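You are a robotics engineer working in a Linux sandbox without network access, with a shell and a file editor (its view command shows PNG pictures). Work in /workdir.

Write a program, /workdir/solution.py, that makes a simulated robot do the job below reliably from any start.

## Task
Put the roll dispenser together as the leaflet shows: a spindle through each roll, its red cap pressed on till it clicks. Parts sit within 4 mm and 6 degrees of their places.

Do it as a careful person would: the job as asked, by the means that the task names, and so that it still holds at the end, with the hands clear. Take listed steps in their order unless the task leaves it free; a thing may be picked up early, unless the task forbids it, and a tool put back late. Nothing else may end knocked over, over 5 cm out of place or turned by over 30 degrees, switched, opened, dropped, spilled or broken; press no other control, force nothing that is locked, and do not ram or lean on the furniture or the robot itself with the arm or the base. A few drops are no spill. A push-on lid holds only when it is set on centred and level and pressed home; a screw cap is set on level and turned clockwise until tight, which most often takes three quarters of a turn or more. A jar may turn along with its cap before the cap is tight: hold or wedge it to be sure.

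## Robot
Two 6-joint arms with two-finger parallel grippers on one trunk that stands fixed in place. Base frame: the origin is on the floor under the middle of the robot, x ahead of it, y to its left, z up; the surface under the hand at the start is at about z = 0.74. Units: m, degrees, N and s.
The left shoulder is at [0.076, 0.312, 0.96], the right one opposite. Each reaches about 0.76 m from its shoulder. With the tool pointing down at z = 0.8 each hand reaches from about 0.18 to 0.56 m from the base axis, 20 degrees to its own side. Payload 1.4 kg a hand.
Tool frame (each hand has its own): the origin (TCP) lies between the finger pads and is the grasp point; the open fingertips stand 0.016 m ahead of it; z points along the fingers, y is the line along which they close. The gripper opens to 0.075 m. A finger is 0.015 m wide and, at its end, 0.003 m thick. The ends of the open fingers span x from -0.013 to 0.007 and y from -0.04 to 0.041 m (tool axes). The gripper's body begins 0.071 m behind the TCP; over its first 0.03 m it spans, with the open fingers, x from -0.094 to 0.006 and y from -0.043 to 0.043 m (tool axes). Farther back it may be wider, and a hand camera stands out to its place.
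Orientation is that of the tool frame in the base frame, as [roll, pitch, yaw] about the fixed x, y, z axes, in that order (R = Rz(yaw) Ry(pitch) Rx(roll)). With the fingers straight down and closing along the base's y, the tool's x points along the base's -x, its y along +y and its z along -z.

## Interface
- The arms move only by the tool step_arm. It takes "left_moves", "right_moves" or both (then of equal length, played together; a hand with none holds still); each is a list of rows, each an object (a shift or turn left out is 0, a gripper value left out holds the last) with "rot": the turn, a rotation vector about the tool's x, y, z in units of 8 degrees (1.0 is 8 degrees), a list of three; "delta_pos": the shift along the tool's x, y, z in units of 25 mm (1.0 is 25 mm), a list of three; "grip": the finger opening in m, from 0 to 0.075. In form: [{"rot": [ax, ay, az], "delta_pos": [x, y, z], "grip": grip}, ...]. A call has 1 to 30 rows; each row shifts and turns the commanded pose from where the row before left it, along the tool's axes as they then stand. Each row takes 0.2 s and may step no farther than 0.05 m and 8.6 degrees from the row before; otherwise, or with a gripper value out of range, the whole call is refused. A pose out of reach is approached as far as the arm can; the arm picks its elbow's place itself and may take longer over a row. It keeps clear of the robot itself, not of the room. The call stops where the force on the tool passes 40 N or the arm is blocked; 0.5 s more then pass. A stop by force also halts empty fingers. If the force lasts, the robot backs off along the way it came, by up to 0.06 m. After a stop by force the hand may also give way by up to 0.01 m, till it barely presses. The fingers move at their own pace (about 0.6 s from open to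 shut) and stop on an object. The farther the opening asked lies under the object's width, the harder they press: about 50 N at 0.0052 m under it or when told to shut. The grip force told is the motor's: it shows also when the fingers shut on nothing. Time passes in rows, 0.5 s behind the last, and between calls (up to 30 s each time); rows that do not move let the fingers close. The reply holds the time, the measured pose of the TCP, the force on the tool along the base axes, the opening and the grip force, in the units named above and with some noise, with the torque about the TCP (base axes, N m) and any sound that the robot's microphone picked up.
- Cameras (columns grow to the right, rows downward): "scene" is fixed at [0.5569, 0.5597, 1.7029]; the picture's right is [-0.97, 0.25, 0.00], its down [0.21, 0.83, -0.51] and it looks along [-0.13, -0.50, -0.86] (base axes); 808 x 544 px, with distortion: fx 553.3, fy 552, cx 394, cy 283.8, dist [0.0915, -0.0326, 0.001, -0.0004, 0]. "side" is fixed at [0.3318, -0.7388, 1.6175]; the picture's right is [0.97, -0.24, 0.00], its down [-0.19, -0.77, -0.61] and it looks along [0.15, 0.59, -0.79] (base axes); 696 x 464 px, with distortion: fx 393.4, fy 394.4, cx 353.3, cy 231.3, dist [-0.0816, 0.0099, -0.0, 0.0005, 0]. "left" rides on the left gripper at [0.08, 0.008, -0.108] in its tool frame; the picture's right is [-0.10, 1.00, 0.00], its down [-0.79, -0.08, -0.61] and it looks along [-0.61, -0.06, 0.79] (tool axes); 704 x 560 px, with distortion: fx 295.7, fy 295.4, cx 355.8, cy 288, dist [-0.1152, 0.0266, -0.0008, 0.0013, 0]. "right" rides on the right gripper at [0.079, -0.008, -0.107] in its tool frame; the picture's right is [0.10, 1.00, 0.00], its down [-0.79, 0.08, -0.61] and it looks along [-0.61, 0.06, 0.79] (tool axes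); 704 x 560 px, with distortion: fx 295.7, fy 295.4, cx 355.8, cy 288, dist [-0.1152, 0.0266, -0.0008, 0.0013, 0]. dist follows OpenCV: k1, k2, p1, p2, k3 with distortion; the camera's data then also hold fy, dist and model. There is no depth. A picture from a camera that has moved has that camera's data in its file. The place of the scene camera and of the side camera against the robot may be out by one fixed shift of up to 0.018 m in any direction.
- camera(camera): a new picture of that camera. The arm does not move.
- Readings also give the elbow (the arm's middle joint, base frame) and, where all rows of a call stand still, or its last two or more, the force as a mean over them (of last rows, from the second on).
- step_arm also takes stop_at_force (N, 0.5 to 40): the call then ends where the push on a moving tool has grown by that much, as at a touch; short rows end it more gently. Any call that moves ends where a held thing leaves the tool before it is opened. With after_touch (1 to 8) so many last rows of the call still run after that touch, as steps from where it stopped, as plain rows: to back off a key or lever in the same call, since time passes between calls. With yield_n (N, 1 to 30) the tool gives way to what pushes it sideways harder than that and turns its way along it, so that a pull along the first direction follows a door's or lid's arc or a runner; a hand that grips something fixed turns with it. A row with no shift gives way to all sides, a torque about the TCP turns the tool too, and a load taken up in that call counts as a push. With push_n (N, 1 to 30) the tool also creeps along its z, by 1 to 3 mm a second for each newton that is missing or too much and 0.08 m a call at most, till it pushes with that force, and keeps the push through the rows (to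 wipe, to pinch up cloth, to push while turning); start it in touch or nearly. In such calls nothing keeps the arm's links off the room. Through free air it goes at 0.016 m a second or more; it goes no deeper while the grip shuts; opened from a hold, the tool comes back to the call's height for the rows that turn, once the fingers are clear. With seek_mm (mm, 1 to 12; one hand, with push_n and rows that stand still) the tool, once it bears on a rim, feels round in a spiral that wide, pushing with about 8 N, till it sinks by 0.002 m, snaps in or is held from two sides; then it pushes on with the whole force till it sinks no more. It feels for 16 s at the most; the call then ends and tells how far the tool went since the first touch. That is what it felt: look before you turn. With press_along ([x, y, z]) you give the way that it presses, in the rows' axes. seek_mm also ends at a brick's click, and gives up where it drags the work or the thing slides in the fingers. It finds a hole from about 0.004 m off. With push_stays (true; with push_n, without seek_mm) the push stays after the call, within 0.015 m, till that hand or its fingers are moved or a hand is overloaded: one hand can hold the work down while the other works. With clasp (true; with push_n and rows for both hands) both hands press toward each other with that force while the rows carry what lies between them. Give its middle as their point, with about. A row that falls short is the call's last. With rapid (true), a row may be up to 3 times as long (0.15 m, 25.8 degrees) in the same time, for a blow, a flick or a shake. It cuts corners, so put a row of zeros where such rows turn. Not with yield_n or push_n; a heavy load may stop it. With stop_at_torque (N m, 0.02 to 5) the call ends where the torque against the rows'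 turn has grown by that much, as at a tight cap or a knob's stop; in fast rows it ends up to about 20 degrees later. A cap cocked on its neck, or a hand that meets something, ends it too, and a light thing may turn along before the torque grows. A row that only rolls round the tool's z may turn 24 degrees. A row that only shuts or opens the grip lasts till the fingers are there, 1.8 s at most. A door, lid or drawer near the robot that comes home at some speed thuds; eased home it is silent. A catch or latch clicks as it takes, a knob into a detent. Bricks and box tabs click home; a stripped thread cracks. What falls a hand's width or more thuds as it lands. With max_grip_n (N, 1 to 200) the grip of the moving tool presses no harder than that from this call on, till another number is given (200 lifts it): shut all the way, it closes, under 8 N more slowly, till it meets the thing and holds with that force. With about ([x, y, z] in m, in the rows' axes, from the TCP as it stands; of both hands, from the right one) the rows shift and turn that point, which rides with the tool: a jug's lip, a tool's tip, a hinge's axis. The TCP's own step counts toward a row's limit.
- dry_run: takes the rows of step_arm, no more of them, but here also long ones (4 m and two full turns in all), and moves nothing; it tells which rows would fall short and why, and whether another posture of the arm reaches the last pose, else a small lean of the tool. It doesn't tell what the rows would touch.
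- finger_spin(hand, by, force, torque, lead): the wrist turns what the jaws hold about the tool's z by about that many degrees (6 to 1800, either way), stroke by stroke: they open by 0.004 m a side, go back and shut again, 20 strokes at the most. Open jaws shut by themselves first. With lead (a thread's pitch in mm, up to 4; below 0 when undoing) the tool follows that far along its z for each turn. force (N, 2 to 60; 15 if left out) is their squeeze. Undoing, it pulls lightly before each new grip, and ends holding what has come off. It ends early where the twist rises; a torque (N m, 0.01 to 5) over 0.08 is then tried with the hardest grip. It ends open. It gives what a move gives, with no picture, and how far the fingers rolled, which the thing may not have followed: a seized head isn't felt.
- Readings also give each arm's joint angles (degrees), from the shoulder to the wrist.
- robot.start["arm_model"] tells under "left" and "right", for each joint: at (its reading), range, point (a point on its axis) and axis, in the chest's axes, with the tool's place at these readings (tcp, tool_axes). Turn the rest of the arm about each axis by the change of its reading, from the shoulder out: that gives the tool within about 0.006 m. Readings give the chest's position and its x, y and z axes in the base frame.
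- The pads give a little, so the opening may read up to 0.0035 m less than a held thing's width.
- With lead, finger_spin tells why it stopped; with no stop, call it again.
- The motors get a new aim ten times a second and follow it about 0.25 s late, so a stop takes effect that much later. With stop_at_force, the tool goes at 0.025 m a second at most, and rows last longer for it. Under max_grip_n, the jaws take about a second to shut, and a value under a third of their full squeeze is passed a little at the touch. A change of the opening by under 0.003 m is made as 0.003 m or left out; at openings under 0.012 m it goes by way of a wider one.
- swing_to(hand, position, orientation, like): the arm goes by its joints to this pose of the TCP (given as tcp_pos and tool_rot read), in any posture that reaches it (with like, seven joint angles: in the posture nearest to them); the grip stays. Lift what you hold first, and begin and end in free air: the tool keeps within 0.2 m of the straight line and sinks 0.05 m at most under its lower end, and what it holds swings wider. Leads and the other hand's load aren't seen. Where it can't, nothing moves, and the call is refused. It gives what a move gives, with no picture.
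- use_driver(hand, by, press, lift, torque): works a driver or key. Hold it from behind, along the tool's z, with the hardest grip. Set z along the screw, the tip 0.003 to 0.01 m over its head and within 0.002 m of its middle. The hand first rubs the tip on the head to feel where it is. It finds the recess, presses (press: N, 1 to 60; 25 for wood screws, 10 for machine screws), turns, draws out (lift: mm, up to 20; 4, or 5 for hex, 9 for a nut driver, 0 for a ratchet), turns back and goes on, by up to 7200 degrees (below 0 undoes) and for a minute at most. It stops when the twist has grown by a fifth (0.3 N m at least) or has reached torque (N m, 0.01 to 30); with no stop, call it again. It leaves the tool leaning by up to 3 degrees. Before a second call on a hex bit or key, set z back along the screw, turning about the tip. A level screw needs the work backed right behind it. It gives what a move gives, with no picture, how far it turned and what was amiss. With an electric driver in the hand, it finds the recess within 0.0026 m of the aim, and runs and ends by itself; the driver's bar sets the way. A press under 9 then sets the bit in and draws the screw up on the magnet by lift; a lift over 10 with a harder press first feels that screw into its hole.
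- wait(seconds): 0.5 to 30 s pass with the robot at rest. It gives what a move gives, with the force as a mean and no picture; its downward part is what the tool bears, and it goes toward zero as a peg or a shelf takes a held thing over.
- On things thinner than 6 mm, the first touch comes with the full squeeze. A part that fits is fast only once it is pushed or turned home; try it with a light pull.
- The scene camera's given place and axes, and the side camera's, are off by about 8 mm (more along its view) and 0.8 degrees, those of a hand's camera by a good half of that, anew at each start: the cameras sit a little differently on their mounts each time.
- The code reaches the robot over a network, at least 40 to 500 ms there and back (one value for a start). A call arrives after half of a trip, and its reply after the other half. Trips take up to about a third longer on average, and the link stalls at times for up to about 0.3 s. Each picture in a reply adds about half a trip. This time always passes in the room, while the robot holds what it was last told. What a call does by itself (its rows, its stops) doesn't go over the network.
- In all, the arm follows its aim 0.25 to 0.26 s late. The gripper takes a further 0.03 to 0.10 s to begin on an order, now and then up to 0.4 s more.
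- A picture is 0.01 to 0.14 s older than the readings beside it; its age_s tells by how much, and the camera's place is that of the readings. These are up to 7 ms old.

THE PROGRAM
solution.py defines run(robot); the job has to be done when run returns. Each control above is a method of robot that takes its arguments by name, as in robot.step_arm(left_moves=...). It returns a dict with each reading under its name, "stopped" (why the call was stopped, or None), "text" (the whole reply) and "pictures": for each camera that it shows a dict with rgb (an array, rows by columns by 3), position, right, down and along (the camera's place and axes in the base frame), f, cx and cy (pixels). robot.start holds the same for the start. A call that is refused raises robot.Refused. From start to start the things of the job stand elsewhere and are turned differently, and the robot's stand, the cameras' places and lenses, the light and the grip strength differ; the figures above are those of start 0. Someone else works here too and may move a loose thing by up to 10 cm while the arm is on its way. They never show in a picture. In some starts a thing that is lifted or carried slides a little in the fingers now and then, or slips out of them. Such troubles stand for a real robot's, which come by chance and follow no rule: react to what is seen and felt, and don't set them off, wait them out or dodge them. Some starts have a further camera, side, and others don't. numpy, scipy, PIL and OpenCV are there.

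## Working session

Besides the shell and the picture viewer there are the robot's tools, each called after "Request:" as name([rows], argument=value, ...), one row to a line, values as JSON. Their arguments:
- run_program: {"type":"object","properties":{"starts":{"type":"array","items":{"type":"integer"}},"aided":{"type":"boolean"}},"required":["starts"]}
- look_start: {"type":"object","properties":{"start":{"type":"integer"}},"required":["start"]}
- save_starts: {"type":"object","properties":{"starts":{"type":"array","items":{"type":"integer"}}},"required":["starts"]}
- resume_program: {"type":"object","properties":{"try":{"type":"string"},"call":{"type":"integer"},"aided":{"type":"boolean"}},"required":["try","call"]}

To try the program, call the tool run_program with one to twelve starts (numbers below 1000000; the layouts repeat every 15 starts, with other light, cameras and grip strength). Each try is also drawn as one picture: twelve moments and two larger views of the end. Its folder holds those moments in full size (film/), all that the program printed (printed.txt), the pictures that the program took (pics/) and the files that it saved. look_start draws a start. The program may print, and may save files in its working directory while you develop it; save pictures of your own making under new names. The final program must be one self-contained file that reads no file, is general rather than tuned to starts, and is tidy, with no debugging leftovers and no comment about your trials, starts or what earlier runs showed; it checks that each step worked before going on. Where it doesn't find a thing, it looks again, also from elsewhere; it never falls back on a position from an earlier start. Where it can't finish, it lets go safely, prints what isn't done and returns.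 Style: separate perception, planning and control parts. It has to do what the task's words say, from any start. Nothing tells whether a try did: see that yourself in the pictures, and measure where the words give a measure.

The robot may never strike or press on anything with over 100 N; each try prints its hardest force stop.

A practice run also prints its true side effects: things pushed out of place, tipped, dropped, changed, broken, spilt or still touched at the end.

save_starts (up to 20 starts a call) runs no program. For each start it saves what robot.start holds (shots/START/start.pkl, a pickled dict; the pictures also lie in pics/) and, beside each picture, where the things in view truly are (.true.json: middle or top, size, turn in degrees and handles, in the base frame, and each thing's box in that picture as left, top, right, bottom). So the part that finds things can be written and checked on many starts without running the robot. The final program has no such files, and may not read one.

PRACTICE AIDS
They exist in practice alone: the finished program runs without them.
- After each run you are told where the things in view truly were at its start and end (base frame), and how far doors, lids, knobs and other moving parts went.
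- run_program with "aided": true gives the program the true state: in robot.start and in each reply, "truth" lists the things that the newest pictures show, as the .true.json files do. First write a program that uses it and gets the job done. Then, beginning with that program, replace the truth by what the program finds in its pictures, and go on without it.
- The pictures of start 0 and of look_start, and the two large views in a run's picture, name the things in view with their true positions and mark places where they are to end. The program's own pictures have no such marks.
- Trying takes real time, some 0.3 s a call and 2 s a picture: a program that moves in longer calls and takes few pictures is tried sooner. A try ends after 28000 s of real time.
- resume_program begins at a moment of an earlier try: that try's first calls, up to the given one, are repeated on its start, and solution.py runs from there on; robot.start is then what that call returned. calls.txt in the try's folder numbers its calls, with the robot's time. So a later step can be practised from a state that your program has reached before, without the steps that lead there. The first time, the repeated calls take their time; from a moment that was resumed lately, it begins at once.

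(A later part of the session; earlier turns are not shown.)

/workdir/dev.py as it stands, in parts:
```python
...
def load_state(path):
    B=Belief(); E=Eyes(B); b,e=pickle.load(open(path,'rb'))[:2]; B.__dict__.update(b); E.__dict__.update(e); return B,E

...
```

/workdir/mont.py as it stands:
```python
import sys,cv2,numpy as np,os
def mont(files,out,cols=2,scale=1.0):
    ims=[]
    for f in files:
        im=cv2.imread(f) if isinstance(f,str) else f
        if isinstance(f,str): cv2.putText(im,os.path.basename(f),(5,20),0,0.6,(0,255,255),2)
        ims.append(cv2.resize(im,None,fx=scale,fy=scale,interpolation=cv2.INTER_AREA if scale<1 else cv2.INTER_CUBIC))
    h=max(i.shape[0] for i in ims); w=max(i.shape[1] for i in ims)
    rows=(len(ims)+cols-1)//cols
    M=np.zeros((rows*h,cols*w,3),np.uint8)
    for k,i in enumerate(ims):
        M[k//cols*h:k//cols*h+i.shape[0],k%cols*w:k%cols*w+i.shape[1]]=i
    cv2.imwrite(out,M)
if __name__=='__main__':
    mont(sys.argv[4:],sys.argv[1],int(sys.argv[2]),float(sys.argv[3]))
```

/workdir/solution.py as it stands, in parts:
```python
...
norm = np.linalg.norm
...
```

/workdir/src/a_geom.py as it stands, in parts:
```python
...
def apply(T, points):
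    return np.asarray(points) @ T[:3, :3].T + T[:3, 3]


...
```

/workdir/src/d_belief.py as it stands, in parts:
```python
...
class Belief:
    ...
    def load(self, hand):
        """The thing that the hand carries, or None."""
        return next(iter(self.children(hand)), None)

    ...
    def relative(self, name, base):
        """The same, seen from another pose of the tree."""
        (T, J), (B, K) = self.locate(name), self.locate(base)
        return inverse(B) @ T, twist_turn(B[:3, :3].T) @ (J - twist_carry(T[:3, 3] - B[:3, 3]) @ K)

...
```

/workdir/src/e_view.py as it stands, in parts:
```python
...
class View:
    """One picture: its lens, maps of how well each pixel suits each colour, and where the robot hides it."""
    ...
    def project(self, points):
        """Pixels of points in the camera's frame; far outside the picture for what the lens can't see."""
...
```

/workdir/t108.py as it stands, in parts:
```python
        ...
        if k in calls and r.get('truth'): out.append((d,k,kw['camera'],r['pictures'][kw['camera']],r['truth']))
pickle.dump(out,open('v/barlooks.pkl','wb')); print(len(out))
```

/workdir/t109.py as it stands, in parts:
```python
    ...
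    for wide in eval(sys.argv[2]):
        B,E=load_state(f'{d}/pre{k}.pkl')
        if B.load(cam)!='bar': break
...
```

```bash
cd /workdir; Z=1.7 python3 rl.py 040_start184 368 bar | tail -5; cat rl.py; sed -n 1,130p src/c_shape.py
```

```text
spindle 2 [ 3.06 15.08 35.13]
spindle 3 [  3.39 -44.53  36.18]
cap 1 [-126.88   15.62   34.39]
cap 2 [-127.23   75.79   35.35]
cap 3 [-126.89  -44.23   34.53]
# replay a look: rl.py run call [who] ; draws before/after
from dev import *
run,call=sys.argv[1],int(sys.argv[2]); who=sys.argv[3].split(',') if len(sys.argv)>3 else True
d=glob.glob(f'runs/{run}*')[0]
def entry(d,call):
    f=open(d+'/log.pkl','rb')
    for k in range(call+1): e=pickle.load(f)
    return e
name,kw,r=entry(d,call); cam=kw['camera']; p=r['pictures'][cam]
B,E=load_state(f'{d}/pre{call}.pkl'); wanted=pickle.load(open(f'{d}/pre{call}.pkl','rb'))[-1]
wanted=os.environ["W"].split(",") if "W" in os.environ else wanted
chatty(E,who)
t=time.time(); seen=E.see(cam,p,None,wanted); print(seen,'%.1f'%(time.time()-t))
for n in B.children('frame'): print(n,B.local[n][:3,3]/MM)
cv2.imwrite('v/a.png',drawn(B,E,cam,p,z=float(os.environ.get('Z',1.6))))
# ======================================================================================
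# Shapes of the parts and of the gripper (drawn in mm)
# ======================================================================================
PALE, GREY, STEEL, DARK, RED, GREEN, BROWN, BLUE = range(8)
Outline = namedtuple('Outline', 'point tangent outward colour')


class Shape:
    """Convex pieces (for hiding and for clearance) and the edges that a camera can see."""

    def __init__(self, spacing=3.0):
        self.spacing = spacing * MM
        self.corners, self.creases, self.tubes, self.patches = [], [], [], []

    def bulk(self, corners):
        """A convex piece whose edges are not looked for."""
        self.corners.append(np.array(corners, float) * MM)
        return self

    def hull(self, corners, colour):
        """A convex piece with sharp edges."""
        corners = self.bulk(corners).corners[-1]
        planes = self.planes_of(corners)
        touches = np.abs(corners @ planes[:, :3].T + planes[:, 3]) < 1e-7
        for i, j in itertools.combinations(range(len(corners)), 2):
            normals = planes[touches[i] & touches[j], :3]
            if len(normals) == 2 and normals[0] @ normals[1] < 0.9:
                for point in self.along(corners[i], corners[j]):
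                    self.creases.append((point, unit(corners[j] - corners[i]), *normals, np.zeros(3), colour, True))
        return self

    def prism(self, xs, section, colour):
        return self.hull([(x, y, z) for x in xs for y, z in section], colour)

    def turned(self, profile, T=np.eye(4)):
        """A round piece about T's x axis: (x, radius, colour from there on), outside to the left of the line."""
        colours = [entry[2] for entry in profile]
        profile = np.array([entry[:2] for entry in profile], float) * MM
        steps = unit(np.diff(profile, axis=0))
        normals = np.c_[-steps[:, 1], steps[:, 0]]
        origin, axis = T[:3, 3], T[:3, 0]

        def spokes(count):
            angles = np.arange(count) * 2 * np.pi / count
            return np.outer(np.cos(angles), T[:3, 1]) + np.outer(np.sin(angles), T[:3, 2])
        for k, (x, r) in enumerate(profile[1:-1]):
            colour, away = colours[k + 1], np.zeros(3)
            if normals[k] @ normals[k + 1] > 0.999:
                colour, away = (colours[k], axis) if colour == GREY else (colour, -axis)
            for spoke in spokes(20 if r < 7 * MM and colour != STEEL else 36):
                before, after = normals[k:k + 2] @ [axis, spoke]
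                point = origin + x * axis + r * spoke
                self.creases.append((point, np.cross(axis, spoke), before, after, away, colour, False))
        for (x0, r0), (x1, r1), colour in zip(profile, profile[1:], colours):
            if r0 == r1 and x1 > x0:
                self.tubes.append((self.along(origin + x0 * axis, origin + x1 * axis), axis, r0, colour))
        widest = profile[profile[:, 1] == profile[:, 1].max()][[0, -1]]
        return self.bulk(np.vstack([origin + x * axis + r * spokes(12) for x, r in widest]) / MM)

    def patch(self, xs, ys, zs, colour):
        """Points inside the thing that show this colour from all sides."""
        self.patches.append((lattice(xs, ys, zs) * MM, colour))
        return self

    def along(self, a, b):
        count = max(1, int(norm(b - a) / self.spacing + 0.37))
        return a + np.outer((np.arange(count) + 0.5) / count, b - a)

    @staticmethod
    def planes_of(corners):
        planes = ConvexHull(corners).equations
        return planes[np.unique(planes.round(6) + 0.0, axis=0, return_index=True)[1]]

    def done(self):
        """Packs the pieces into one array and drops the edges where two of them join."""
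        planes = [self.planes_of(corners) for corners in self.corners]
        self.planes = np.array([np.resize(p, (max(map(len, planes)), 4)) for p in planes])
        self.low, self.high = np.vstack(self.corners).min(0), np.vstack(self.corners).max(0)
        if self.creases:
            point, tangent, n1, n2, away, colour, may_join = (np.array(c) for c in zip(*self.creases))
            apart = 0.3 * MM * unit(n1 - n2)
            keep = ~may_join | (np.minimum(self.distance(point + apart), self.distance(point - apart)) > -0.05 * MM)
            self.creases = [c[keep] for c in (point, tangent, n1, n2, away, colour)]
        return self

    def skin(self, spacing):
        """Points on the pieces' faces, about this far apart."""
        points = []
        for corners in self.corners:
            for face in corners[ConvexHull(corners).simplices]:
                count = int(norm(face - np.roll(face, 1, 0), axis=1).max() / spacing * 1.5) + 2
                shares = lattice(*[np.linspace(0, 1, count)] * 2)
                shares = shares[shares.sum(1) < 1.001]
                points.append(face[0] + shares @ (face[1:] - face[0]))
        points = np.vstack(self.corners + points)
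        first = np.unique(np.round(points / spacing), axis=0, return_index=True)[1]
        return np.unique(np.vstack(self.corners + [points[first]]), axis=0)

    def distance(self, points):
        """Distance of points from the nearest piece (never too large; below zero inside)."""
        flat = self.planes.reshape(-1, 4)
        heights = flat[:, :3] @ points.T + flat[:, 3:]
        return heights.reshape(*self.planes.shape[:2], len(points)).max(1).min(0)

    def hides(self, points, eye, grown=-0.3 * MM):
        """Which points lie behind a piece as seen from the eye."""
        rays = eye - points
        cuts = (np.array([self.low - 3 * MM, self.high + 3 * MM])[:, None] - points) / np.where(rays == 0, 1e-9, rays)
        hidden = np.maximum(cuts.min(0).max(1), 0) < np.minimum(cuts.max(0).min(1), 1)
        flat = self.planes.reshape(-1, 4)
        size = (hidden.sum(), *self.planes.shape[:2])
        height = (points[hidden] @ flat[:, :3].T + flat[:, 3] - grown).reshape(size)
        slope = (rays[hidden] @ flat[:, :3].T).reshape(size)
        cut = -height / np.where(np.abs(slope) < 1e-9, 1e-9, slope)
        enter = np.where(slope <= -1e-9, cut, 0).max(2)
        leave = np.where(slope > -1e-9, cut, 1).min(2)
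        hidden[hidden] = (np.maximum(enter, 0) < leave).any(1)
        return hidden

    def outline(self, eye):
        """The edge points that show from the eye; outward leads off their colour, and is zero for mere folds."""
        point, tangent, n1, n2, away, colour = self.creases
        view = unit(eye - point)
        facing = np.sort(np.c_[(view * n1).sum(1), (view * n2).sum(1)])
        rim = facing[:, 0] < 0
        seen = np.where(rim, facing[:, 1] > 0.05, (facing[:, 0] > 0.1) & (colour != DARK) & (colour != STEEL))
        parts = [(point[seen], tangent[seen], (unit(n1 + n2) * rim[:, None] + away)[seen], colour[seen])]
        for centres, axis, radius, colour in self.tubes:
            toward = eye - centres[0] - axis * (axis @ (eye - centres[0]))
            ratio = radius / norm(toward)/workdir/rl.py:10: DeprecationWarning: Pickle, copy, and deepcopy support will be removed from itertools in Python 3.14.
  B,E=load_state(f'{d}/pre{call}.pkl'); wanted=pickle.load(open(f'{d}/pre{call}.pkl','rb'))[-1]
```

View /workdir/v/a.png

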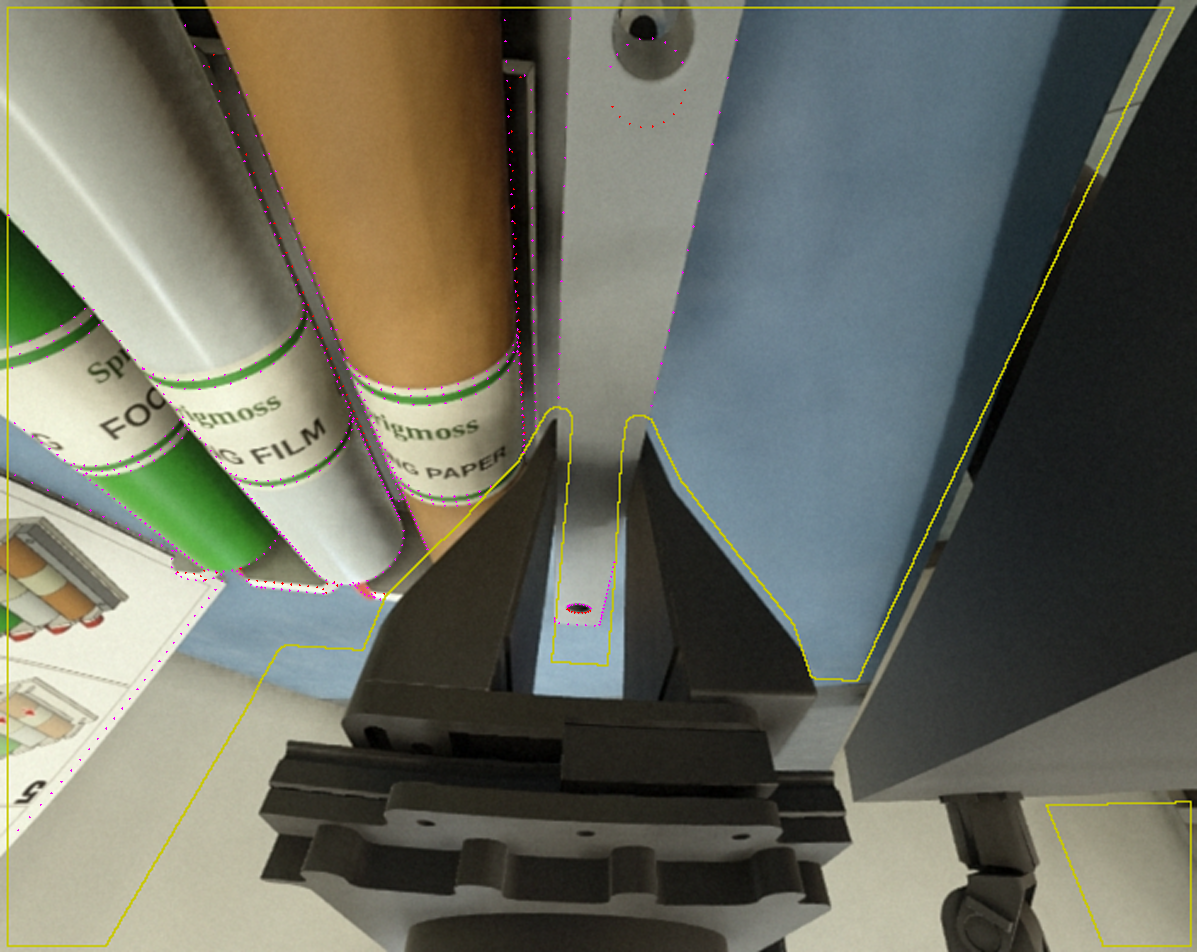

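```bash
cd /workdir; sed -n 1,300p src/f_eyes.py
```

```text
# ======================================================================================
# Perception: finding and following the things
# ======================================================================================
# Things that look like no other, and so can show where a camera stands.
LANDMARKS = ('frame', *ROLLS, 'bar')
# Parts of these larger things can be taken for the thing, so they have to be found first.
MISTAKABLE = {'white roll': ['frame'], 'bar': ['frame', 'rest'], **dict.fromkeys(SPINDLES, ['frame', 'rest', 'bar'])}
SEARCH_YAWS = {'leaflet': range(-140, -39, 2), **dict.fromkeys(('rest', *SPINDLES), range(0, 360, 4)),
               **dict.fromkeys(('frame', 'bar', *ROLLS), range(0, 180, 4)), **dict.fromkeys(CAPS, range(0, 180, 10))}
ENDS, ON_SIDE = ((-0.1, 0, 0), (0.1, 0, 0)), spun(EX * np.pi / 2)
# What a picture shows: the things seen, those that should have been, which of those on the table
# lie where they were expected and which don't, and the belief that follows from it.
Findings = namedtuple('Findings', 'seen amiss unmoved moved outcome')


def is_grazed(camera, points):
    """Whether a camera sees the table at these points too flatly to tell what lies there."""
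    return norm(points[..., :2] - camera[:2, 3], axis=-1) > 4 * (camera[2, 3] - TABLE)


class Sweep:
    """Searches the whole table, as one picture shows it, for a shape's colours."""
    STEP = 0.004
    XS, YS = np.arange(0.0, 1.1, STEP), np.arange(-1.1, 1.1, STEP)
    GRID = np.stack(np.meshgrid(XS, YS, [0.0], indexing='ij'), -1).reshape(-1, 3)

    def __init__(self, view, camera):
        self.view, self.to_camera, self.pixels = view, inverse(camera), {}
        blue = (self.layer(TABLE, BLUE) > 0).reshape(len(self.XS), -1).astype(np.uint8)
        top = self.GRID[cv2.morphologyEx(blue, cv2.MORPH_OPEN, np.ones((7, 7), np.uint8)).ravel() > 0, :2]
        self.low, self.high = (top.min(0), top.max(0)) if len(top) else (np.zeros(2), np.ones(2))
        low, high = np.maximum(self.low - 0.1, (0.12, -0.95)), np.minimum(self.high + 0.1, (0.9, 0.95))
        inside = ((self.GRID[:, :2] > low) & (self.GRID[:, :2] < high)).all(1)
        self.spots = np.flatnonzero(inside & ~is_grazed(camera, self.GRID))

    def layer(self, height, colour):
        """A plan of the colour at this height: 0.5 where it shows, -0.5 where not, 0 where hidden."""
        height = TABLE + round((height - TABLE) / 0.006) * 0.006
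        if height not in self.pixels:
            self.pixels[height] = self.view.index(self.view.project(apply(self.to_camera, self.GRID + EZ * height)))
        return ((self.view.colours[colour] - 0.5) * self.view.open)[self.pixels[height]]

    def offsets(self, points, yaw):
        cells = np.round(points @ turn(EZ * yaw).T / self.STEP).astype(int)
        return cells[:, 0] * len(self.YS) + cells[:, 1]

    @staticmethod
    def mean(layer, spots, offsets):
        return layer.take(spots + offsets[:, None], mode='clip').mean(0)

    def candidates(self, shape, lie, yaws, count):
        patches = [(apply(lie, points), colour) for points, colour in shape.patches]
        layers = [self.layer(points[:, 2].mean(), colour) for points, colour in patches]
        corners = apply(lie, np.vstack(shape.corners))
        low, high, main = corners.min(0) - 0.007, corners.max(0) + 0.007, patches[0][1]
        shares = lattice(*[np.linspace(0, 1, 7)] * 2, [0])
        ring = low + shares[(shares[:, :2] % 1 == 0).any(1)] * (high - low)
        around = np.minimum(self.layer(TABLE, main), self.layer(min(high[2] - 0.007, TABLE + 0.05), main))
        size = (high - low)[:2]
        stride = 2 if size.min() > 0.05 else 1
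        spots = self.spots[(self.spots % len(self.YS) % stride == 0) & (self.spots // len(self.YS) % stride == 0)]
        found = []
        for yaw in yaws:
            offsets = [self.offsets(points, yaw) for points, _ in patches]
            left = spots
            for pair in offsets[0][[[1, -2], [2, -1]]]:
                left = left[self.mean(layers[0], left, pair) > 0.1]
            inside = np.mean([self.mean(layer, left, o) for layer, o in zip(layers, offsets)], 0)
            score = 2 * inside if patches[-1][1] == BLUE else inside - self.mean(around, left, self.offsets(ring, yaw))
            found += [(score[k], left[k], yaw) for k in np.argsort(-score)[:30] if score[k] > 0.3]
        chosen, apart = [], np.clip(0.4 * size.min(), 0.025, 0.05)
        for _, spot, yaw in sorted(found, reverse=True):
            if len(chosen) < count and all(norm(self.GRID[spot] - p) > apart for p, _ in chosen):
                chosen.append((self.GRID[spot], yaw))
        return [flat_pose(*p, yaw) @ lie for p, yaw in chosen]


class Hunt:
    """Searches round a point for a long thing that may lie on others, by the edges that no known thing explains."""
    SHIFTS = lattice(*[np.arange(-0.16, 0.161, 0.005)] * 2, [0])

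    def __init__(self, fitter, camera):
        self.fitter, self.to_camera, view = fitter, inverse(camera), fitter.view
        known = np.zeros_like(view.open)
        for shape, T in fitter.others:
            others = [other for other in fitter.others if other[1] is not T]
            known[view.index(view.project(apply(T, Fitter(view, shape, others).visible(T).point)))] = 1
        self.strange = view.open * (1 - cv2.dilate(known, np.ones((5, 5), np.uint8)))
        slopes = [cv2.Sobel(view.contrast, cv2.CV_32F, 1 - k, k) / 8 for k in (0, 1)]
        angles = np.arange(12) * np.pi / 12
        across = np.array([norm(slopes[0] * np.cos(angle) + slopes[1] * np.sin(angle), axis=2) for angle in angles])
        clear = np.maximum(across - np.roll(across, 6, 0), 0) * self.strange
        widened = [cv2.dilate(layer / (layer + 2), np.ones((3, 3))) for layer in clear]
        self.edges = np.array([cv2.GaussianBlur(layer, (0, 0), 1.5) for layer in widened])

    def candidates(self, lies, count=8):
        view, shifts, found = self.fitter.view, self.SHIFTS[:, None] @ self.to_camera[:3, :3].T, []
        for lie in lies:
            T = self.to_camera @ lie
            edges = self.fitter.shape.outline(inverse(T)[:3, 3])
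            edges = subset(edges, edges.outward.any(1))
            edges = subset(edges, self.fitter.random.permutation(len(edges.point))[:40])
            normals = self.fitter.laid(edges, T)[1]
            pixels = view.project(apply(T, edges.point) + shifts)
            bins = np.round(np.arctan2(normals[:, 1], normals[:, 0]) * 12 / np.pi).astype(int) % 12
            inside, outside = (view.suits(pixels + way * normals, edges.colour) * view.shows(pixels) for way in (-3, 3))
            scores = (self.edges[(bins, *view.index(pixels))] + 0.3 * inside - 0.2 * outside).mean(1)
            for points, colour in self.fitter.shape.patches:
                pixels = view.project(apply(T, points) + shifts)
                scores += 0.2 * (view.suits(pixels, colour) * view.shows(pixels)).mean(1)
            found += [(scores[k], shifted(lie, self.SHIFTS[k])) for k in np.argsort(-scores)[:5]]
        chosen = []
        for _, T in sorted(found, key=lambda entry: -entry[0]):
            apart = [norm(apply(T, ENDS) - apply(other, ENDS), axis=1).max() for other in chosen]
            if len(chosen) < count and min(apart, default=1) > 0.03:
                chosen.append(T)
        return chosen

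    def is_new(self, T):
        """Whether enough edges of the thing at this pose, in the camera's frame, are not those of known things."""
        pixels = self.fitter.view.project(apply(T, self.fitter.visible(T).point))
        return self.strange[self.fitter.view.index(pixels)].mean() > 0.3


class Eyes:
    """Brings each new picture into the belief."""

    def __init__(self, belief):
        self.belief = belief
        self.given_mount, self.table_tone, self.calibrated = {}, {}, set()
        self.absences = dict.fromkeys(THINGS, 0)

    def see(self, name, picture, tool=None, wanted=(), choosy=False):
        """Follows the known things, searches for the others, and returns those that it saw.

        Where things aren't at their places, it returns None if it is choosy, and otherwise tries whether a
        wrong place of the camera explains that. A thing that is wanted or should show, and still isn't seen,
        is searched for, too.
        """
        belief, camera = self.belief, f'camera {name}'
        self.place_camera(name, picture, tool)
        view = View(picture, self.table_tone.get(name))
        self.table_tone[name] = view.table_tone
        if name in HANDS and name not in self.calibrated and not belief.load(name):
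            self.calibrate(name, view)
        self.cover_robot(view, camera)
        before = belief.snapshot()
        findings = self.follow_all(view, camera, wanted)
        if len(findings.moved) >= 2 or self.is_astray(findings) or name in HANDS and findings.amiss:
            belief.restore(before)
            if choosy:
                return None
            self.realign(name, view)
            rival = self.follow_all(view, camera, wanted)
            steady, more = len(rival.unmoved) - len(findings.unmoved), len(rival.seen) - len(findings.seen)
            if self.is_astray(findings) or steady >= 2 or steady >= 0 and more >= 2:
                findings = rival
        if self.is_astray(findings):
            belief.restore(before)
            return set()
        belief.restore(findings.outcome)
        seen, amiss = findings[:2]
        loads = {*ROLLS, 'bar'}.intersection(belief.children(name)) - seen
        spindles = {thing for thing in belief.children('frame') if thing in SPINDLES
                    and (thing in amiss or thing in seen and belief.local[thing][0, 3] > SPINDLE_HOME + 5 * MM)}
        for thing in loads | spindles:
            if self.follow_slid(thing, view, camera):
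                seen.add(thing)
        self.note_absences(view, camera, seen)
        if belief.known() and min(self.doubt(thing, camera) for thing in belief.known()) > 0.015:
            return seen
        sweep = Sweep(view, belief.pose(camera))
        for thing in THINGS:
            sought = thing not in belief.parent or thing in amiss and belief.parent[thing] in (None, 'rest')
            anyhow = name in HANDS and thing in belief.fallen and thing not in CAPS
            if sought and (self.hunt if anyhow else self.search)(thing, sweep, camera):
                seen.add(thing)
        if name == 'scene':
            belief.table_top = sweep.low, sweep.high
        belief.forget_doubles()
        seen.intersection_update(belief.known())
        if 'frame' in seen and not belief.children('frame'):
            self.tell_front(view, camera)
        for cap in seen.intersection(CAPS, belief.children(None)):
            self.tell_ends(cap, view, camera)
        return seen

    def place_camera(self, name, picture, tool):
        belief, camera = self.belief, f'camera {name}'
        axes = np.c_[picture['right'], picture['down'], picture['along']]
        given = pose(picture['position'], Rotation.from_matrix(axes).as_matrix())
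        if name not in HANDS:
            if not belief.knows(camera):
                belief.put(camera, None, given, spread(10, 0.8))
        elif name in self.given_mount:
            belief.set_reading(name, given @ inverse(self.given_mount[name]))
        else:
            self.given_mount[name] = inverse(tool) @ given
            belief.put(camera, name, self.given_mount[name], spread(4.5, 0.4))

    def calibrate(self, hand, view):
        belief, camera = self.belief, f'camera {hand}'
        sighting = Fitter(view, FingerEdges(belief.opening[hand])).fit(*belief.expected(hand, camera), spread(0.3, 0.3))
        if sighting and sighting.matched > 0.7:
            belief.learn(hand, camera, sighting)
            self.calibrated.add(hand)

    def cover_robot(self, view, camera):
        belief = self.belief
        to_camera = inverse(belief.pose(camera))
        for corners in mount_shape().corners:
            view.cover(apply(to_camera, lattice(*np.linspace(corners.min(0), corners.max(0), 8).T)))
        for hand in HANDS:
            own = camera == f'camera {hand}'
            for corners in belief.gripper(hand).corners[:-1 if own else None]:
                points = np.vstack([corners, (corners[:, None] + corners).reshape(-1, 3) / 2])
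                view.cover(apply(to_camera @ belief.pose(hand), points))
            if not own:
                centres = belief.balls(hand, belief.joints(hand))
                balls = apply(to_camera, centres[:, None] + ARM_RADIUS * unit(lattice(*[(-1, 0, 1)] * 3)))
                for pair in zip(balls, balls[1:]):
                    view.cover(np.vstack(pair))

    def fitter(self, thing, view, camera, shape=None):
        """Given a shape for the thing with all that it bears, that hides nothing of it."""
        belief = self.belief
        to_camera = inverse(belief.pose(camera))
        others = [name for name in belief.known() if name != thing and not (shape and belief.parent[name] == thing)]
        others = [(belief.shapes[name], to_camera @ belief.pose(name)) for name in others]
        return Fitter(view, shape or belief.shapes[thing], others)

    def whole_shape(self, thing):
        """The frame moves with the parts on it; the rest is searched for once, while the spindles lie on it."""
        belief = self.belief
        parts = [(belief.shapes[name], belief.local[name]) for name in belief.children(thing)]
        return rest_shape(True) if thing == 'rest' else Assembly(belief.shapes[thing], parts)

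    def doubt(self, thing, camera):
        return np.sqrt(np.trace(self.belief.expected(thing, camera)[1][:3, :3]))

    def follow_all(self, view, camera, wanted):
        belief, seen = self.belief, {}
        things = [thing for thing in belief.known() if self.is_in_view(thing, view, camera)]
        due = [thing for thing in things
               if thing != 'rest' and (thing in wanted or self.should_show(thing, view, camera))]

        def rank(thing):
            if thing not in LANDMARKS:
                return 1 + (thing in ('leaflet', 'rest'))
            sighting = self.sight(thing, view, camera, False)
            return -sighting.matched ** 2 * sighting.share * (1.5 if thing == 'frame' else 1) if sighting else 0
        things.sort(key=rank)
        for may_have_moved, thing in itertools.product((False, True), things):
            if thing not in seen and belief.knows(thing):
                unmistakable = seen or thing in LANDMARKS or self.doubt(thing, camera) < 0.012
                if unmistakable and self.follow(thing, view, camera, may_have_moved):
                    seen[thing] = may_have_moved
        loose = {thing for thing in (*seen, *due) if belief.parent[thing] is None and thing != 'leaflet'}
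        moved = {thing for thing in loose if seen.get(thing, True)}
        return Findings(set(seen), set(due) - set(seen), loose - moved, moved, belief.snapshot())

    def realign(self, name, view):
        """Doubts the camera's place, and finds it roughly by fitting all things as one shape."""
        belief, camera = self.belief, f'camera {name}'
        if name in HANDS:
            belief.loosen(f'joints {name}', np.eye(6) * (1.2 * DEG) ** 2)
        else:
            belief.loosen(camera, spread(6, 0.6))
        first, *others = [thing for thing in belief.known()
                          if thing not in ('leaflet', 'rest') and belief.parent[thing] not in HANDS]
        parts = [(belief.shapes[thing], belief.relative(thing, first)[0]) for thing in others]
        scene = Assembly(belief.shapes[first], parts)
        sighting = Fitter(view, scene).fit(*belief.expected(first, camera), spread(2, 0.4))
        if sighting and sighting.matched > 0.55:
            belief.learn(first, camera, sighting)

    @staticmethod
    def is_astray(findings):
        """Where most things fail to show, the camera's place is wrong rather than theirs."""
        return len(findings.amiss & {*ROLLS, *CAPS}) > max(1, len(findings.seen & {'frame', *ROLLS, *CAPS}))

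    def is_in_view(self, thing, view, camera):
        belief = self.belief
        if belief.parent[thing] in HANDS:
            return thing not in SPINDLES or camera != f'camera {belief.parent[thing]}'
        points = np.vstack([points for points, _ in belief.shapes[thing].patches])
        return view.shows(view.project(apply(belief.relative(thing, camera)[0], points))).any()

    def sight(self, thing, view, camera, may_have_moved):
        """A believable sighting of a known thing near its place, or None."""
        belief = self.belief
        expected, cov = belief.expected(thing, camera)
        axes = twist_turn((inverse(belief.pose(camera)) @ belief.pose(belief.parent[thing]))[:3, :3])
        shape = self.whole_shape(thing) if may_have_moved and thing == 'frame' else None
        fitter = self.fitter(thing, view, camera, shape)
        sighting = fitter.fit(expected, cov + axes @ belief.play(thing, may_have_moved) @ axes.T, self.floor(thing))
        strict = may_have_moved or belief.parent[thing] not in HANDS and self.doubt(thing, camera) > 0.01
        return sighting if self.believable(sighting, strict) else None

    def follow(self, thing, view, camera, may_have_moved):
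```

```bash
cd /workdir; sed -n 1,235p src/d_belief.py
```

```text
# ======================================================================================
# Perception: the estimate of where everything is
# ======================================================================================
ROLLS = ('green roll', 'white roll', 'brown roll')
SPINDLES = ('spindle 1', 'spindle 2', 'spindle 3')
CAPS = ('cap 1', 'cap 2', 'cap 3')
PARTS = (*ROLLS, 'bar', *SPINDLES, *CAPS)
THINGS = ('leaflet', 'frame', 'rest', *PARTS)
FIXED_CAMERAS = ('scene', 'side')
ARM_SLACK = spread(0.9, 0.13)


def make_shapes():
    return {'frame': frame_shape(), 'rest': rest_shape(), 'bar': bar_shape(), 'leaflet': leaflet_shape(),
            **dict(zip(ROLLS, map(roll_shape, (GREEN, PALE, BROWN)))),
            **dict.fromkeys(SPINDLES, spindle_shape()), **dict.fromkeys(CAPS, cap_shape())}


def stance(name):
    """How a thing lies on the table, as its pose over the origin."""
    if name in SPINDLES:
        return pose((0, 0, TABLE + 0.010), turn(EY * -1.8 * DEG))
    return pose((0, 0, TABLE + (0.022 if name in ROLLS else 0.0137 if name in CAPS else 0.011 if name == 'bar' else 0)))


def lying(shift, yaw):
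    """Covariance of a thing on the table whose place (mm) and turn (degrees) are uncertain."""
    return spread((shift, shift, 0.4), (0.15, 0.15, yaw))


def tumbled(T):
    """Covariance of a long thing that may lie aslant on other things."""
    axes = np.kron(np.diag((1, 0)), np.eye(3)) + np.kron(np.diag((0, 1)), levelled(T)[:3, :3])
    return axes @ spread((12, 12, 14), (20, 10, 6)) @ axes.T


def grip_play(local, shift, angle):
    """Covariance of a held thing that may have slid and turned about the grasp point."""
    carry = twist_carry(local[:3, 3])
    return carry @ spread(shift, angle) @ carry.T


class Belief:
    """A tree of uncertain poses with one joint covariance (an iterated Kalman filter).

    Each arm has a shoulder, offsets of its joints' readings, some slack at the tool, which is
    forgotten as the arm moves, and a camera. A thing hangs on the table, a hand or another thing.
    """

    def __init__(self):
        names = [f'{part} {hand}' for hand in HANDS for part in ('shoulder', 'joints', 'camera')]
        names += [*HANDS, *THINGS, *(f'camera {name}' for name in FIXED_CAMERAS)]
        self.slot = {name: slice(6 * k, 6 * k + 6) for k, name in enumerate(names)}
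        self.cov = np.zeros((6 * len(names),) * 2)
        self.parent, self.local, self.read_joints, self.lost_at = {}, {}, {}, {}
        self.table_top, self.mouth_votes, self.fallen = None, dict.fromkeys(CAPS, 0.0), {}
        self.opening = dict.fromkeys(HANDS, OPEN)
        self.shapes = make_shapes()
        for hand in HANDS:
            self.put(f'shoulder {hand}', None, pose(shoulder(hand)), spread(3, 0.4))
            self.put(f'joints {hand}', f'shoulder {hand}', np.zeros(6), np.eye(6) * (2.2 * DEG) ** 2)
            self.put(hand, f'joints {hand}', np.eye(4), ARM_SLACK)

    def put(self, name, parent, local, cov):
        """Sets a pose anew, with its covariance in the parent's axes."""
        slot = self.slot[name]
        self.parent[name], self.local[name] = parent, local
        self.cov[slot], self.cov[:, slot] = 0, 0
        self.cov[slot, slot] = cov

    def snapshot(self):
        return dict(self.parent), dict(self.local), self.cov.copy()

    def restore(self, snapshot):
        self.parent, self.local, self.cov = (part.copy() for part in snapshot)

    def loosen(self, name, cov):
        self.cov[self.slot[name], self.slot[name]] += cov

    def forget(self, name):
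        """What hangs on a forgotten thing is known again once that is found."""
        if self.knows(name):
            self.lost_at[name] = self.pose(name)[:3, 3]
        self.parent.pop(name, None)
        self.mouth_votes[name] = 0.0

    def forget_doubles(self):
        """Two caps that seem to lie at one place are one and the same."""
        places = {name: self.local[name][:3, 3] for name in CAPS if name in self.children(None)}
        for first, second in itertools.combinations(places, 2):
            if norm(places[first] - places[second]) < 0.012:
                self.forget(second)

    def let_fall(self, name):
        """Notes where a part fell; till it is grasped again, it may lie anyhow."""
        self.forget(name)
        if name in PARTS and name in self.lost_at:
            self.fallen[name] = self.lost_at[name]

    def play(self, name, wide):
        """How far a thing may have crept since it was last seen or, if wide, have been nudged."""
        if self.parent[name] is None:
            return lying(12 if name == 'frame' else 8, 5) if wide else spread((0.2, 0.2, 0.05), (0.02, 0.02, 0.08))
        if self.parent[name] in HANDS:
            shift, angle = ((7, 0.5, 5), (1.5, 7, 1)) if wide else ((0.4, 0.1, 0.4), (0.1, 0.4, 0.1))
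            return grip_play(self.local[name], shift, angle)
        if wide and self.parent[name] == 'rest':
            return spread((10, 2, 2), 1.0)
        if wide:
            return spread((5, 0.5, 0.5), 0.3) if name in (*ROLLS, 'bar') else spread((10, 1, 1), 0.5)
        return spread((0.5, 0.1, 0.1), 0.05)

    def grasped(self, name, hand):
        """The closing jaws centre a thing between them and square it to their faces."""
        T = self.relative(name, hand)[0]
        self.fallen.pop(name, None)
        if name != 'frame':
            along, across = unit(T[:3, 0] * (1, 0, 1)), EY if T[1, 1] > 0 else -EY
            T = pose(T[:3, 3] * (1, 0, 1), np.c_[along, across, np.cross(along, across)])
        self.put(name, hand, T, grip_play(T, (1.5, 0.5, 1.5), (0.7, 1.0, 0.5)))

    def laid_down(self, name):
        T = self.pose(name)
        self.put(name, None, flat_pose(*T[:2, 3], 0, heading(T)) @ stance(name), lying(3, 2))

    def seated(self, names, cradle):
        """The one of these things that sits on a cradle's axis, or None."""
        for name in names:
            if self.parent.get(name) == 'frame':
                off_axis = norm(self.local[name][1:3, 3] - (CRADLES[cradle], AXIS_HEIGHT))
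                if off_axis < (0.006 if name in ROLLS else 0.025):
                    return name
        return None

    def is_in_a_wall(self, name):
        """A roll has little play along its cradle: where it seems to have gone farther, the frame has moved."""
        return name in ROLLS and self.parent[name] == 'frame' and abs(self.local[name][0, 3]) > 6.5 * MM

    def load(self, hand):
        """The thing that the hand carries, or None."""
        return next(iter(self.children(hand)), None)

    def knows(self, name):
        return name is None or name in self.parent and self.knows(self.parent[name])

    def known(self):
        return [name for name in THINGS if self.knows(name)]

    def children(self, name):
        return [child for child in self.known() if self.parent[child] == name]

    def set_reading(self, hand, tool):
        """Takes the tool's pose as the motors tell it."""
        q = solve_joints(shifted(tool, -shoulder(hand)))
        way = norm((q - self.read_joints.get(hand, q)) * (1, 1, 1, 0.5, 0.5, 0.2))
        self.read_joints[hand] = q
        if way > 0.1 * DEG:
            kept, slot = 0.9 * np.exp(-way / 0.25), self.slot[hand]
            self.local[hand] = nudged(np.eye(4), kept * twist_between(np.eye(4), self.local[hand]))
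            self.cov[slot] *= kept
            self.cov[:, slot] *= kept
            self.loosen(hand, (1 - kept ** 2) * ARM_SLACK)
            self.loosen(f'joints {hand}', np.eye(6) * min(way, 0.5) * (0.04 * DEG) ** 2)

    def joints(self, hand):
        return self.read_joints[hand] + self.local[f'joints {hand}']

    def step(self, name):
        """A pose in its parent's frame, and the twist of it that each of its six states gives."""
        if not name.startswith('joints'):
            return self.local[name], np.eye(6)
        T, points, axes = chain(self.joints(name.split()[1]))
        return T, np.vstack([np.cross(axes, T[:3, 3] - points).T, axes.T])

    def pose(self, name):
        return np.eye(4) if name is None else self.pose(self.parent[name]) @ self.step(name)[0]

    def locate(self, name):
        """A pose in the base frame, and its twist as a linear function of the state."""
        if name is None:
            return np.eye(4), np.zeros((6, len(self.cov)))
        outer, J = self.locate(self.parent[name])
        local, own = self.step(name)
        T = outer @ local
        J = twist_carry(T[:3, 3] - outer[:3, 3]) @ J
        J[:, self.slot[name]] += twist_turn(outer[:3, :3]) @ own
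        return T, J

    def relative(self, name, base):
        """The same, seen from another pose of the tree."""
        (T, J), (B, K) = self.locate(name), self.locate(base)
        return inverse(B) @ T, twist_turn(B[:3, :3].T) @ (J - twist_carry(T[:3, 3] - B[:3, 3]) @ K)

    def expected(self, name, base):
        T, H = self.relative(name, base)
        return T, H @ self.cov @ H.T

    def surprise(self, name, camera, sighting):
        """Squared Mahalanobis distance of a sighting from what is expected."""
        T, cov = self.expected(name, camera)
        miss = sighting.weights @ twist_between(T, sighting.pose) + sighting.rest
        return miss @ np.linalg.solve(sighting.weights @ cov @ sighting.weights.T + np.eye(6), miss)

    def learn(self, name, camera, sighting):
        before, change = dict(self.local), np.zeros(len(self.cov))
        for _ in range(3):
            T, H = self.relative(name, camera)
            H = sighting.weights @ H
            miss = sighting.weights @ twist_between(T, sighting.pose) + sighting.rest
            gain = np.linalg.solve(H @ self.cov @ H.T + np.eye(6), H @ self.cov).T
            change = gain @ (miss + H @ change)
            for key, value in before.items():
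                step = change[self.slot[key]]
                self.local[key] = value + step if value.ndim == 1 else nudged(value, step)
        self.cov -= gain @ H @ self.cov
        self.cov = (self.cov + self.cov.T) / 2

    # ---- the arms as they truly stand ----
    def joints_for(self, hand, tools):
        """True joint angles that bring the tool to these poses, and the room that they leave."""
        tools = np.asarray(tools)
        q = solve_joints(inverse(self.pose(f'shoulder {hand}')) @ tools @ inverse(self.local[hand]))
        room = np.minimum(joint_room(q - self.local[f'joints {hand}']), (q[..., 2] - ELBOW_KINK - 10 * DEG) / 2)
        return q, np.minimum(room, (mount_gap(tools) - 5 * MM) * 0.4 * DEG / MM)

    def tool_at(self, hand, q):
        return self.pose(f'shoulder {hand}') @ chain(q)[0] @ self.local[hand]

    def balls(self, hand, q):
        return apply(self.pose(f'shoulder {hand}'), arm_balls(chain(q)[1]))

    def gripper(self, hand):
        return gripper_shape(round(self.opening[hand] / MM))
```

```bash
cd /workdir; sed -n 300,400p src/f_eyes.py; sed -n 130,175p src/c_shape.py; wc -l v/b.txt; awk '{print $1,$2,$3,$4,$5,$6}' v/b.txt | sort | awk '{if($1!=l){printf "\n%s: ",$1; l=$1}; printf "[%s %s %s] ",$4,$5,$6}' | cut -c1-220
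```

```text
    def follow(self, thing, view, camera, may_have_moved):
        """Returns whether it saw the thing; a poor match at the old place yields to a good one nearby."""
        belief = self.belief
        sighting = self.sight(thing, view, camera, may_have_moved)
        if sighting is None:
            return False
        if not may_have_moved and belief.parent[thing] is None and thing in LANDMARKS and sighting.matched < 0.72:
            rival = self.sight(thing, view, camera, True)
            if rival and rival.matched > sighting.matched + 0.1 and norm((rival.pose - sighting.pose)[:3, 3]) > 0.004:
                return False
        play = belief.play(thing, may_have_moved)
        belief.loosen(thing, play)
        if belief.surprise(thing, camera, sighting) > 22:
            belief.loosen(thing, -play)
            return False
        before = belief.snapshot()
        belief.learn(thing, camera, sighting)
        if belief.is_in_a_wall(thing):
            belief.restore(before)
            belief.loosen('frame', belief.play('frame', True))
            belief.learn(thing, camera, sighting)
        return True

    def follow_slid(self, thing, view, camera):
        """The same for a long thing that has slid far: it has to fit clearly better there."""
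        belief, before = self.belief, self.belief.snapshot()
        fitter = self.fitter(thing, view, camera)
        unslid, close_up = fitter.fit(*belief.expected(thing, camera)), thing in SPINDLES and belief.parent[camera]
        least = max(0.6 if close_up else 0.72, unslid.matched + (0.12 if close_up else 0.15) if unslid else 0)
        for T, cov in self.slid_places(thing):
            belief.put(thing, belief.parent[thing], T, cov)
            sighting = fitter.fit(*belief.expected(thing, camera))
            if self.believable(sighting, not close_up) and sighting.matched > least:
                if thing not in SPINDLES or belief.surprise(thing, camera, sighting) < 40:
                    belief.learn(thing, camera, sighting)
                    return True
        belief.restore(before)
        return False

    def slid_places(self, thing):
        """Poses, with their covariances, of a spindle along its cradle or of a load in the fingers."""
        local = self.belief.local[thing]
        if thing in SPINDLES:
            cradle = np.abs(np.subtract(CRADLES, local[1, 3])).argmin()
            return ([(on_axis(cradle, SPINDLE_HOME), spread((2.5, 0.7, 0.7), 0.3))]
                    + [(on_axis(cradle, x), spread((10, 1, 1), 0.5)) for x in np.arange(7) * 0.02])
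        down = -self.belief.pose(self.belief.parent[thing])[2, :3] * (1, 0, 1)
        sunk = [shifted(local, down * depth * MM) for depth in (6, 11, 16)]
        slid = [spun(EY * pitch * DEG) @ shifted(local, local[:3, 0] * shift)
                for pitch, shift in itertools.product((0, -14, 14), (-0.06, 0.06, -0.03, 0.03))]
        return ([(T, grip_play(T, (3, 0.5, 3), (1, 3, 1))) for T in sunk]
                + [(T, grip_play(T, (12, 0.5, 6), (1, 6, 1))) for T in slid])

    @staticmethod
    def believable(sighting, strict):
        if sighting is None or sighting.ends < 0.46:
            return False
        if sighting.coloured < (0.35 if sighting.matched > (0.8 if strict else 0.72) else 0.55):
            return False
        if strict:
            return sighting.matched > 0.64 and sighting.count >= 30 and sighting.share > 0.4
        return sighting.matched > 0.5 and sighting.count >= 20

    @staticmethod
    def floor(thing):
        """The least error of a sighting; the leaflet's sheet is only roughly known."""
        return spread(6, 1.5) if thing == 'leaflet' else spread(0.25, 0.1)

    def should_show(self, thing, view, camera):
        points = apply(self.belief.relative(thing, camera)[0], self.belief.shapes[thing].patches[0][0])
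        return self.fitter(thing, view, camera).in_plain_view(points).mean() > 0.7

    def note_absences(self, view, camera, seen):
        """Forgets a thing whose place shows empty; a part on the frame only after several such pictures."""
        belief = self.belief
        for thing in belief.known():
            parent = belief.parent.get(thing)
            if thing in seen:
                self.absences[thing] = 0
            elif belief.knows(thing) and thing != 'rest' and (parent in (None, 'rest') or parent in seen):
                self.absences[thing] += self.is_gone(thing, view, camera)
                if self.absences[thing] > (2 if parent == 'frame' else 0):
                    self.absences[thing] = 0
                    belief.forget(thing)

    def is_gone(self, thing, view, camera):
        """Whether a thing's place lies in plain view and shows neither its colour nor its edges."""
        belief = self.belief
        fitter, (expected, cov) = self.fitter(thing, view, camera), belief.expected(thing, camera)
        deviation = np.sqrt(np.diag(cov)[:3])
        points, colour = fitter.shape.patches[0]
        points = apply(expected, points)
        plain = fitter.in_plain_view(points)
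        if norm(deviation) > 0.02 or plain.mean() < 0.5 or is_grazed(belief.pose(camera), belief.pose(thing)[:3, 3]):
            return False
        shifts = lattice((-2, -1, 0, 1, 2), (-2, -1, 0, 1, 2), [0]) * deviation
        if view.suits(view.project(points[plain] + shifts[:, None]), colour).mean(1).max() > 0.45:
            return False
        sighting = fitter.fit(expected, cov)
        return sighting is not None and sighting.matched < 0.7

            ratio = radius / norm(toward)
            for sign in (1, -1) if ratio < 0.9 else ():
                out = ratio * unit(toward) + sign * np.sqrt(1 - ratio ** 2) * np.cross(axis, unit(toward))
                same = np.ones((len(centres), 1))
                parts.append((centres + radius * out, same * axis, same * out, np.full(len(centres), colour)))
        edges = Outline(*(np.concatenate(c) for c in zip(*parts)))
        return subset(edges, ~self.hides(edges.point, eye))


def subset(edges, keep):
    return Outline(*(column[keep] for column in edges))


class Assembly:
    """A shape with the parts that sit on it, given as (shape, pose)."""

    def __init__(self, base, parts):
        self.parts, self.patches, self.corners = [(base, np.eye(4)), *parts], base.patches, base.corners

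    def outline(self, eye):
        outlines = []
        for part in self.parts:
            shape, T = part
            point, tangent, outward, colour = shape.outline(apply(inverse(T), eye))
            edges = Outline(apply(T, point), tangent @ T[:3, :3].T, outward @ T[:3, :3].T, colour)
            for other, back in [(other[0], inverse(other[1])) for other in self.parts if other is not part]:
                edges = subset(edges, ~other.hides(apply(back, edges.point), apply(back, eye), 0.0))
            outlines.append(edges)
        return Outline(*map(np.concatenate, zip(*outlines)))


UPRIGHT = turn(EY * -np.pi / 2)
CRADLES = (0.076, 0.016, -0.044)
AXIS_HEIGHT, WALL, PLATE_TOP, PEG_ROW = 0.0355, 0.113, 0.013, -0.089
REST_SLOTS = [pose((0.011, y, 0.021)) for y in (-0.06, 0.0, 0.06)]
SPINDLE_HALF, KNOB_FACE, CAP_HALF = 0.133, 0.111, 0.012


def on_axis(cradle, x=0.0, up=0.0):
    """A pose on a cradle's axis, in the frame's own axes."""
    return pose((x, CRADLES[cradle], AXIS_HEIGHT + up))


def frame_shape():
    """Origin under the plate's middle, x toward the knobs, y away from the pegs."""
    shape = Shape(4.0).hull(lattice((-113, 113), (-104, 104), (0, 13)), GREY)
152 v/b.txt

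035_start138: [-1.2 -1.3 -0.8] [-1.1 -1.5 -0.1] [-1.5 -1.5 -1.3] 
035_start140: [-1.3 -0.3 -1.7] [-1.3 0.4 -1.2] [-2.2 0.2 -1.6] 
035_start142: [-2.1 -0.1 -0.3] [-2.8 -0.6 -0.6] [-3.5 0.3 -1.7] 
035_start146: [0.3 -0.1 -0.3] [0.8 -0.2 -1.9] [0.8 -0.3 -1.1] 
035_start147: [-0.6 -0.2 -0.6] [-1.0 -0.3 -1.2] [-1.8 0.2 -1.3] [-2.0 0.6 -1.2] 
035_start149: [1.0 -0.8 -0.9] [-0.7 -0.6 -2.0] [-0.5 -0.0 -1.3] 
036_start150: [1.9 -0.6 -0.1] [1.2 -0.4 -0.2] [1.4 -0.5 -0.1] [1.2 0.4 -0.3] 
036_start151: [-0.1 -0.7 -0.7] [0.0 -0.3 -0.7] [-0.2 -0.3 -0.9] 
036_start152: [-0.3 0.7 -0.2] [-0.9 0.1 -0.7] [-0.6 0.0 -0.4] [-1.1 0.4 0.3] 
036_start153: [-1.7 -0.4 -2.0] [-1.8 -0.0 -0.8] [-1.6 -0.7 -1.2] [-1.7 -0.7 -0.7] 
036_start154: [-3.6 -0.5 -1.2] [-4.5 0.0 -1.7] [-0.3 0.0 -0.4] [0.2 0.2 -1.1] [0.1 0.0 -0.9] 
036_start156: [0.2 0.2 0.5] [-0.1 0.3 -1.3] [0.5 0.4 -0.8] [-0.3 0.3 -1.1] [-0.1 0.1 -1.3] 
036_start158: [-4.1 0.4 -0.0] [-4.5 0.5 0.5] [-4.4 0.4 0.8] [-3.7 0.6 -0.5] [-4.0 -0.0 -0.5] [-3.8 0.7 -1.3] [-2.2 -0.0 -0.8] 
036_start159: [-1.7 -0.6 0.1] [-2.4 0.1 -0.7] [-0.4 0.4 3.7] [-5.1 -0.1 -1.0] [-4.6 -0.6 -1.8] 
036_start160: [0.2 0.4 2.3] [-0.6 0.3 1.6] [0.3 0.5 0.8] 
036_start163: [0.0 0.0 -0.7] [-0.2 -0.5 -0.6] [-0.4 -0.2 -0.5] 
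036_start164: [0.6 -0.0 -0.7] [0.2 -0.2 -0.9] [0.1 -0.3 1.5] 
039_start165: [1.0 0.2 -0.1] [1.3 -0.4 0.3] [-0.3 0.3 -1.1] [-0.6 0.1 -1.2] 
039_start166: [-1.5 -1.2 3.6] [-3.5 -0.7 0.7] [-0.9 -0.1 -2.0] 
039_start167: [0.2 -0.2 -1.1] [1.0 0.5 -0.6] [0.3 0.3 -0.8] 
039_start168: [-0.3 -0.1 -0.4] [-0.9 -0.1 -0.5] [-2.0 -0.4 -0.9] [-1.3 -0.2 -0.9] [-1.6 0.4 -0.6] [-1.6 -0.2 -0.3] [-2.5 0.4 0.4] [-0.7 0.0 0.6] [-1.0 -0.5 0.0] [-0.9 0.0 -1.2] 
039_start169: [0.1 0.1 -1.3] [0.5 -0.3 -0.9] [0.3 0.3 -1.8] [0.1 0.1 -0.9] 
039_start170: [-1.0 -0.7 -0.9] [-1.6 0.6 -1.2] [-1.8 0.0 -1.0] 
039_start172: [-3.0 0.0 0.7] [-3.1 -0.5 -0.2] [-3.1 0.1 -0.4] 
039_start173: [-1.2 0.2 -0.6] [-1.3 -0.3 -0.9] [-0.9 -0.1 -2.0] 
039_start174: [0.1 -0.4 -0.9] [-1.0 -0.4 -1.1] [2.1 1.5 3.7] [0.6 -0.6 2.1] 
039_start175: [1.0 -1.0 -0.5] [0.4 -0.2 -0.9] [0.4 -1.0 -0.6] 
039_start176: [0.2 0.4 -0.2] [0.5 0.1 0.0] [-0.3 0.4 -1.2] 
040_start152: [0.7 -0.3 -0.8] [0.6 -0.2 -0.9] [-0.1 -0.4 -0.5] [-0.2 -0.2 -0.6] 
040_start165: [-6.4 -1.7 -2.4] [-4.9 -0.6 -1.2] [-4.8 -1.0 -2.1] [-4.7 -0.1 -2.8] [-4.3 -0.3 -3.0] [-5.1 -0.4 -3.0] [-7.9 -1.2 -3.2] [-8.9 -0.1 -3.7] [-9.1 -1.3 -4.1] [-9.8 -0.4 -4.9] [1.3 0.4 0.2] [0.5 -0.5 -0.8] [0.1 -
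040_start175: [1.7 -0.0 0.5] [2.0 -0.3 1.1] [1.0 -0.6 1.8] [1.1 -0.7 -0.1] [-0.0 -1.0 -0.3] 
040_start178: [-0.1 -0.2 -0.4] [-1.1 -0.8 -0.6] [-0.9 -0.1 1.6] 
040_start179: [-2.3 0.3 0.0] [-2.8 0.5 -1.3] [-2.4 0.1 -1.4] [-0.1 0.4 -0.9] 
040_start181: [-0.7 0.2 -1.5] [-0.7 0.1 -0.9] [-0.9 1.1 -1.4] 
040_start184: [-4.9 -0.2 -1.5] [-4.2 -0.3 -1.9] [-4.5 -0.4 -2.1] [0.6 0.6 -0.9] [1.0 0.3 -0.3] [1.2 0.4 0.0] 
040_start185: [-0.2 0.6 -1.2] [-0.8 1.1 -1.8] [-1.0 0.5 -1.2] 
040_start188: [-2.0 0.2 -1.1] [-1.2 -0.3 -0.8] [-1.9 -0.5 -1.3] 
```

```bash
cd /workdir; cat > t110.py <<'E'
from dev import *
import warnings; warnings.simplefilter('ignore')
looks=pickle.load(open('v/barlooks.pkl','rb'))
seen=set(); tiles=[]
for d,k,cam,p,TR in looks:
    if d in seen: continue
    seen.add(d)
    B,E=load_state(f'{d}/pre{k}.pkl')
    if B.load(cam)!='bar': continue
    V=View(p); T=B.relative('bar',f'camera {cam}')[0]
    px=V.project(apply(T,[(x,0,z) for x in(-.09,.09) for z in (-.011,.011)])); pts=apply(T,[(x,0,z) for x in(-.09,.09) for z in (-.011,.011)])
    c=px[np.argmin(norm(pts,axis=1))].astype(int)
    im=np.pad(p['rgb'],((100,100),(100,100),(0,0)))
    c=np.clip(c,-40,600)+100
    t=cv2.resize(im[c[1]-60:c[1]+60,c[0]-50:c[0]+50],None,fx=1.6,fy=1.6)[...,::-1].copy()
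    cv2.drawMarker(t,(80,96),(0,0,255),0,8); cv2.putText(t,d[-3:],(2,185),0,.5,(0,255,255))
    tiles.append(t)
tiles=tiles[:36]
while len(tiles)%9: tiles.append(0*tiles[0])
cv2.imwrite('v/a.png',np.vstack([np.hstack(tiles[i:i+9]) for i in range(0,len(tiles),9)]))
E
python3 t110.py
```

```text
(no output)
```

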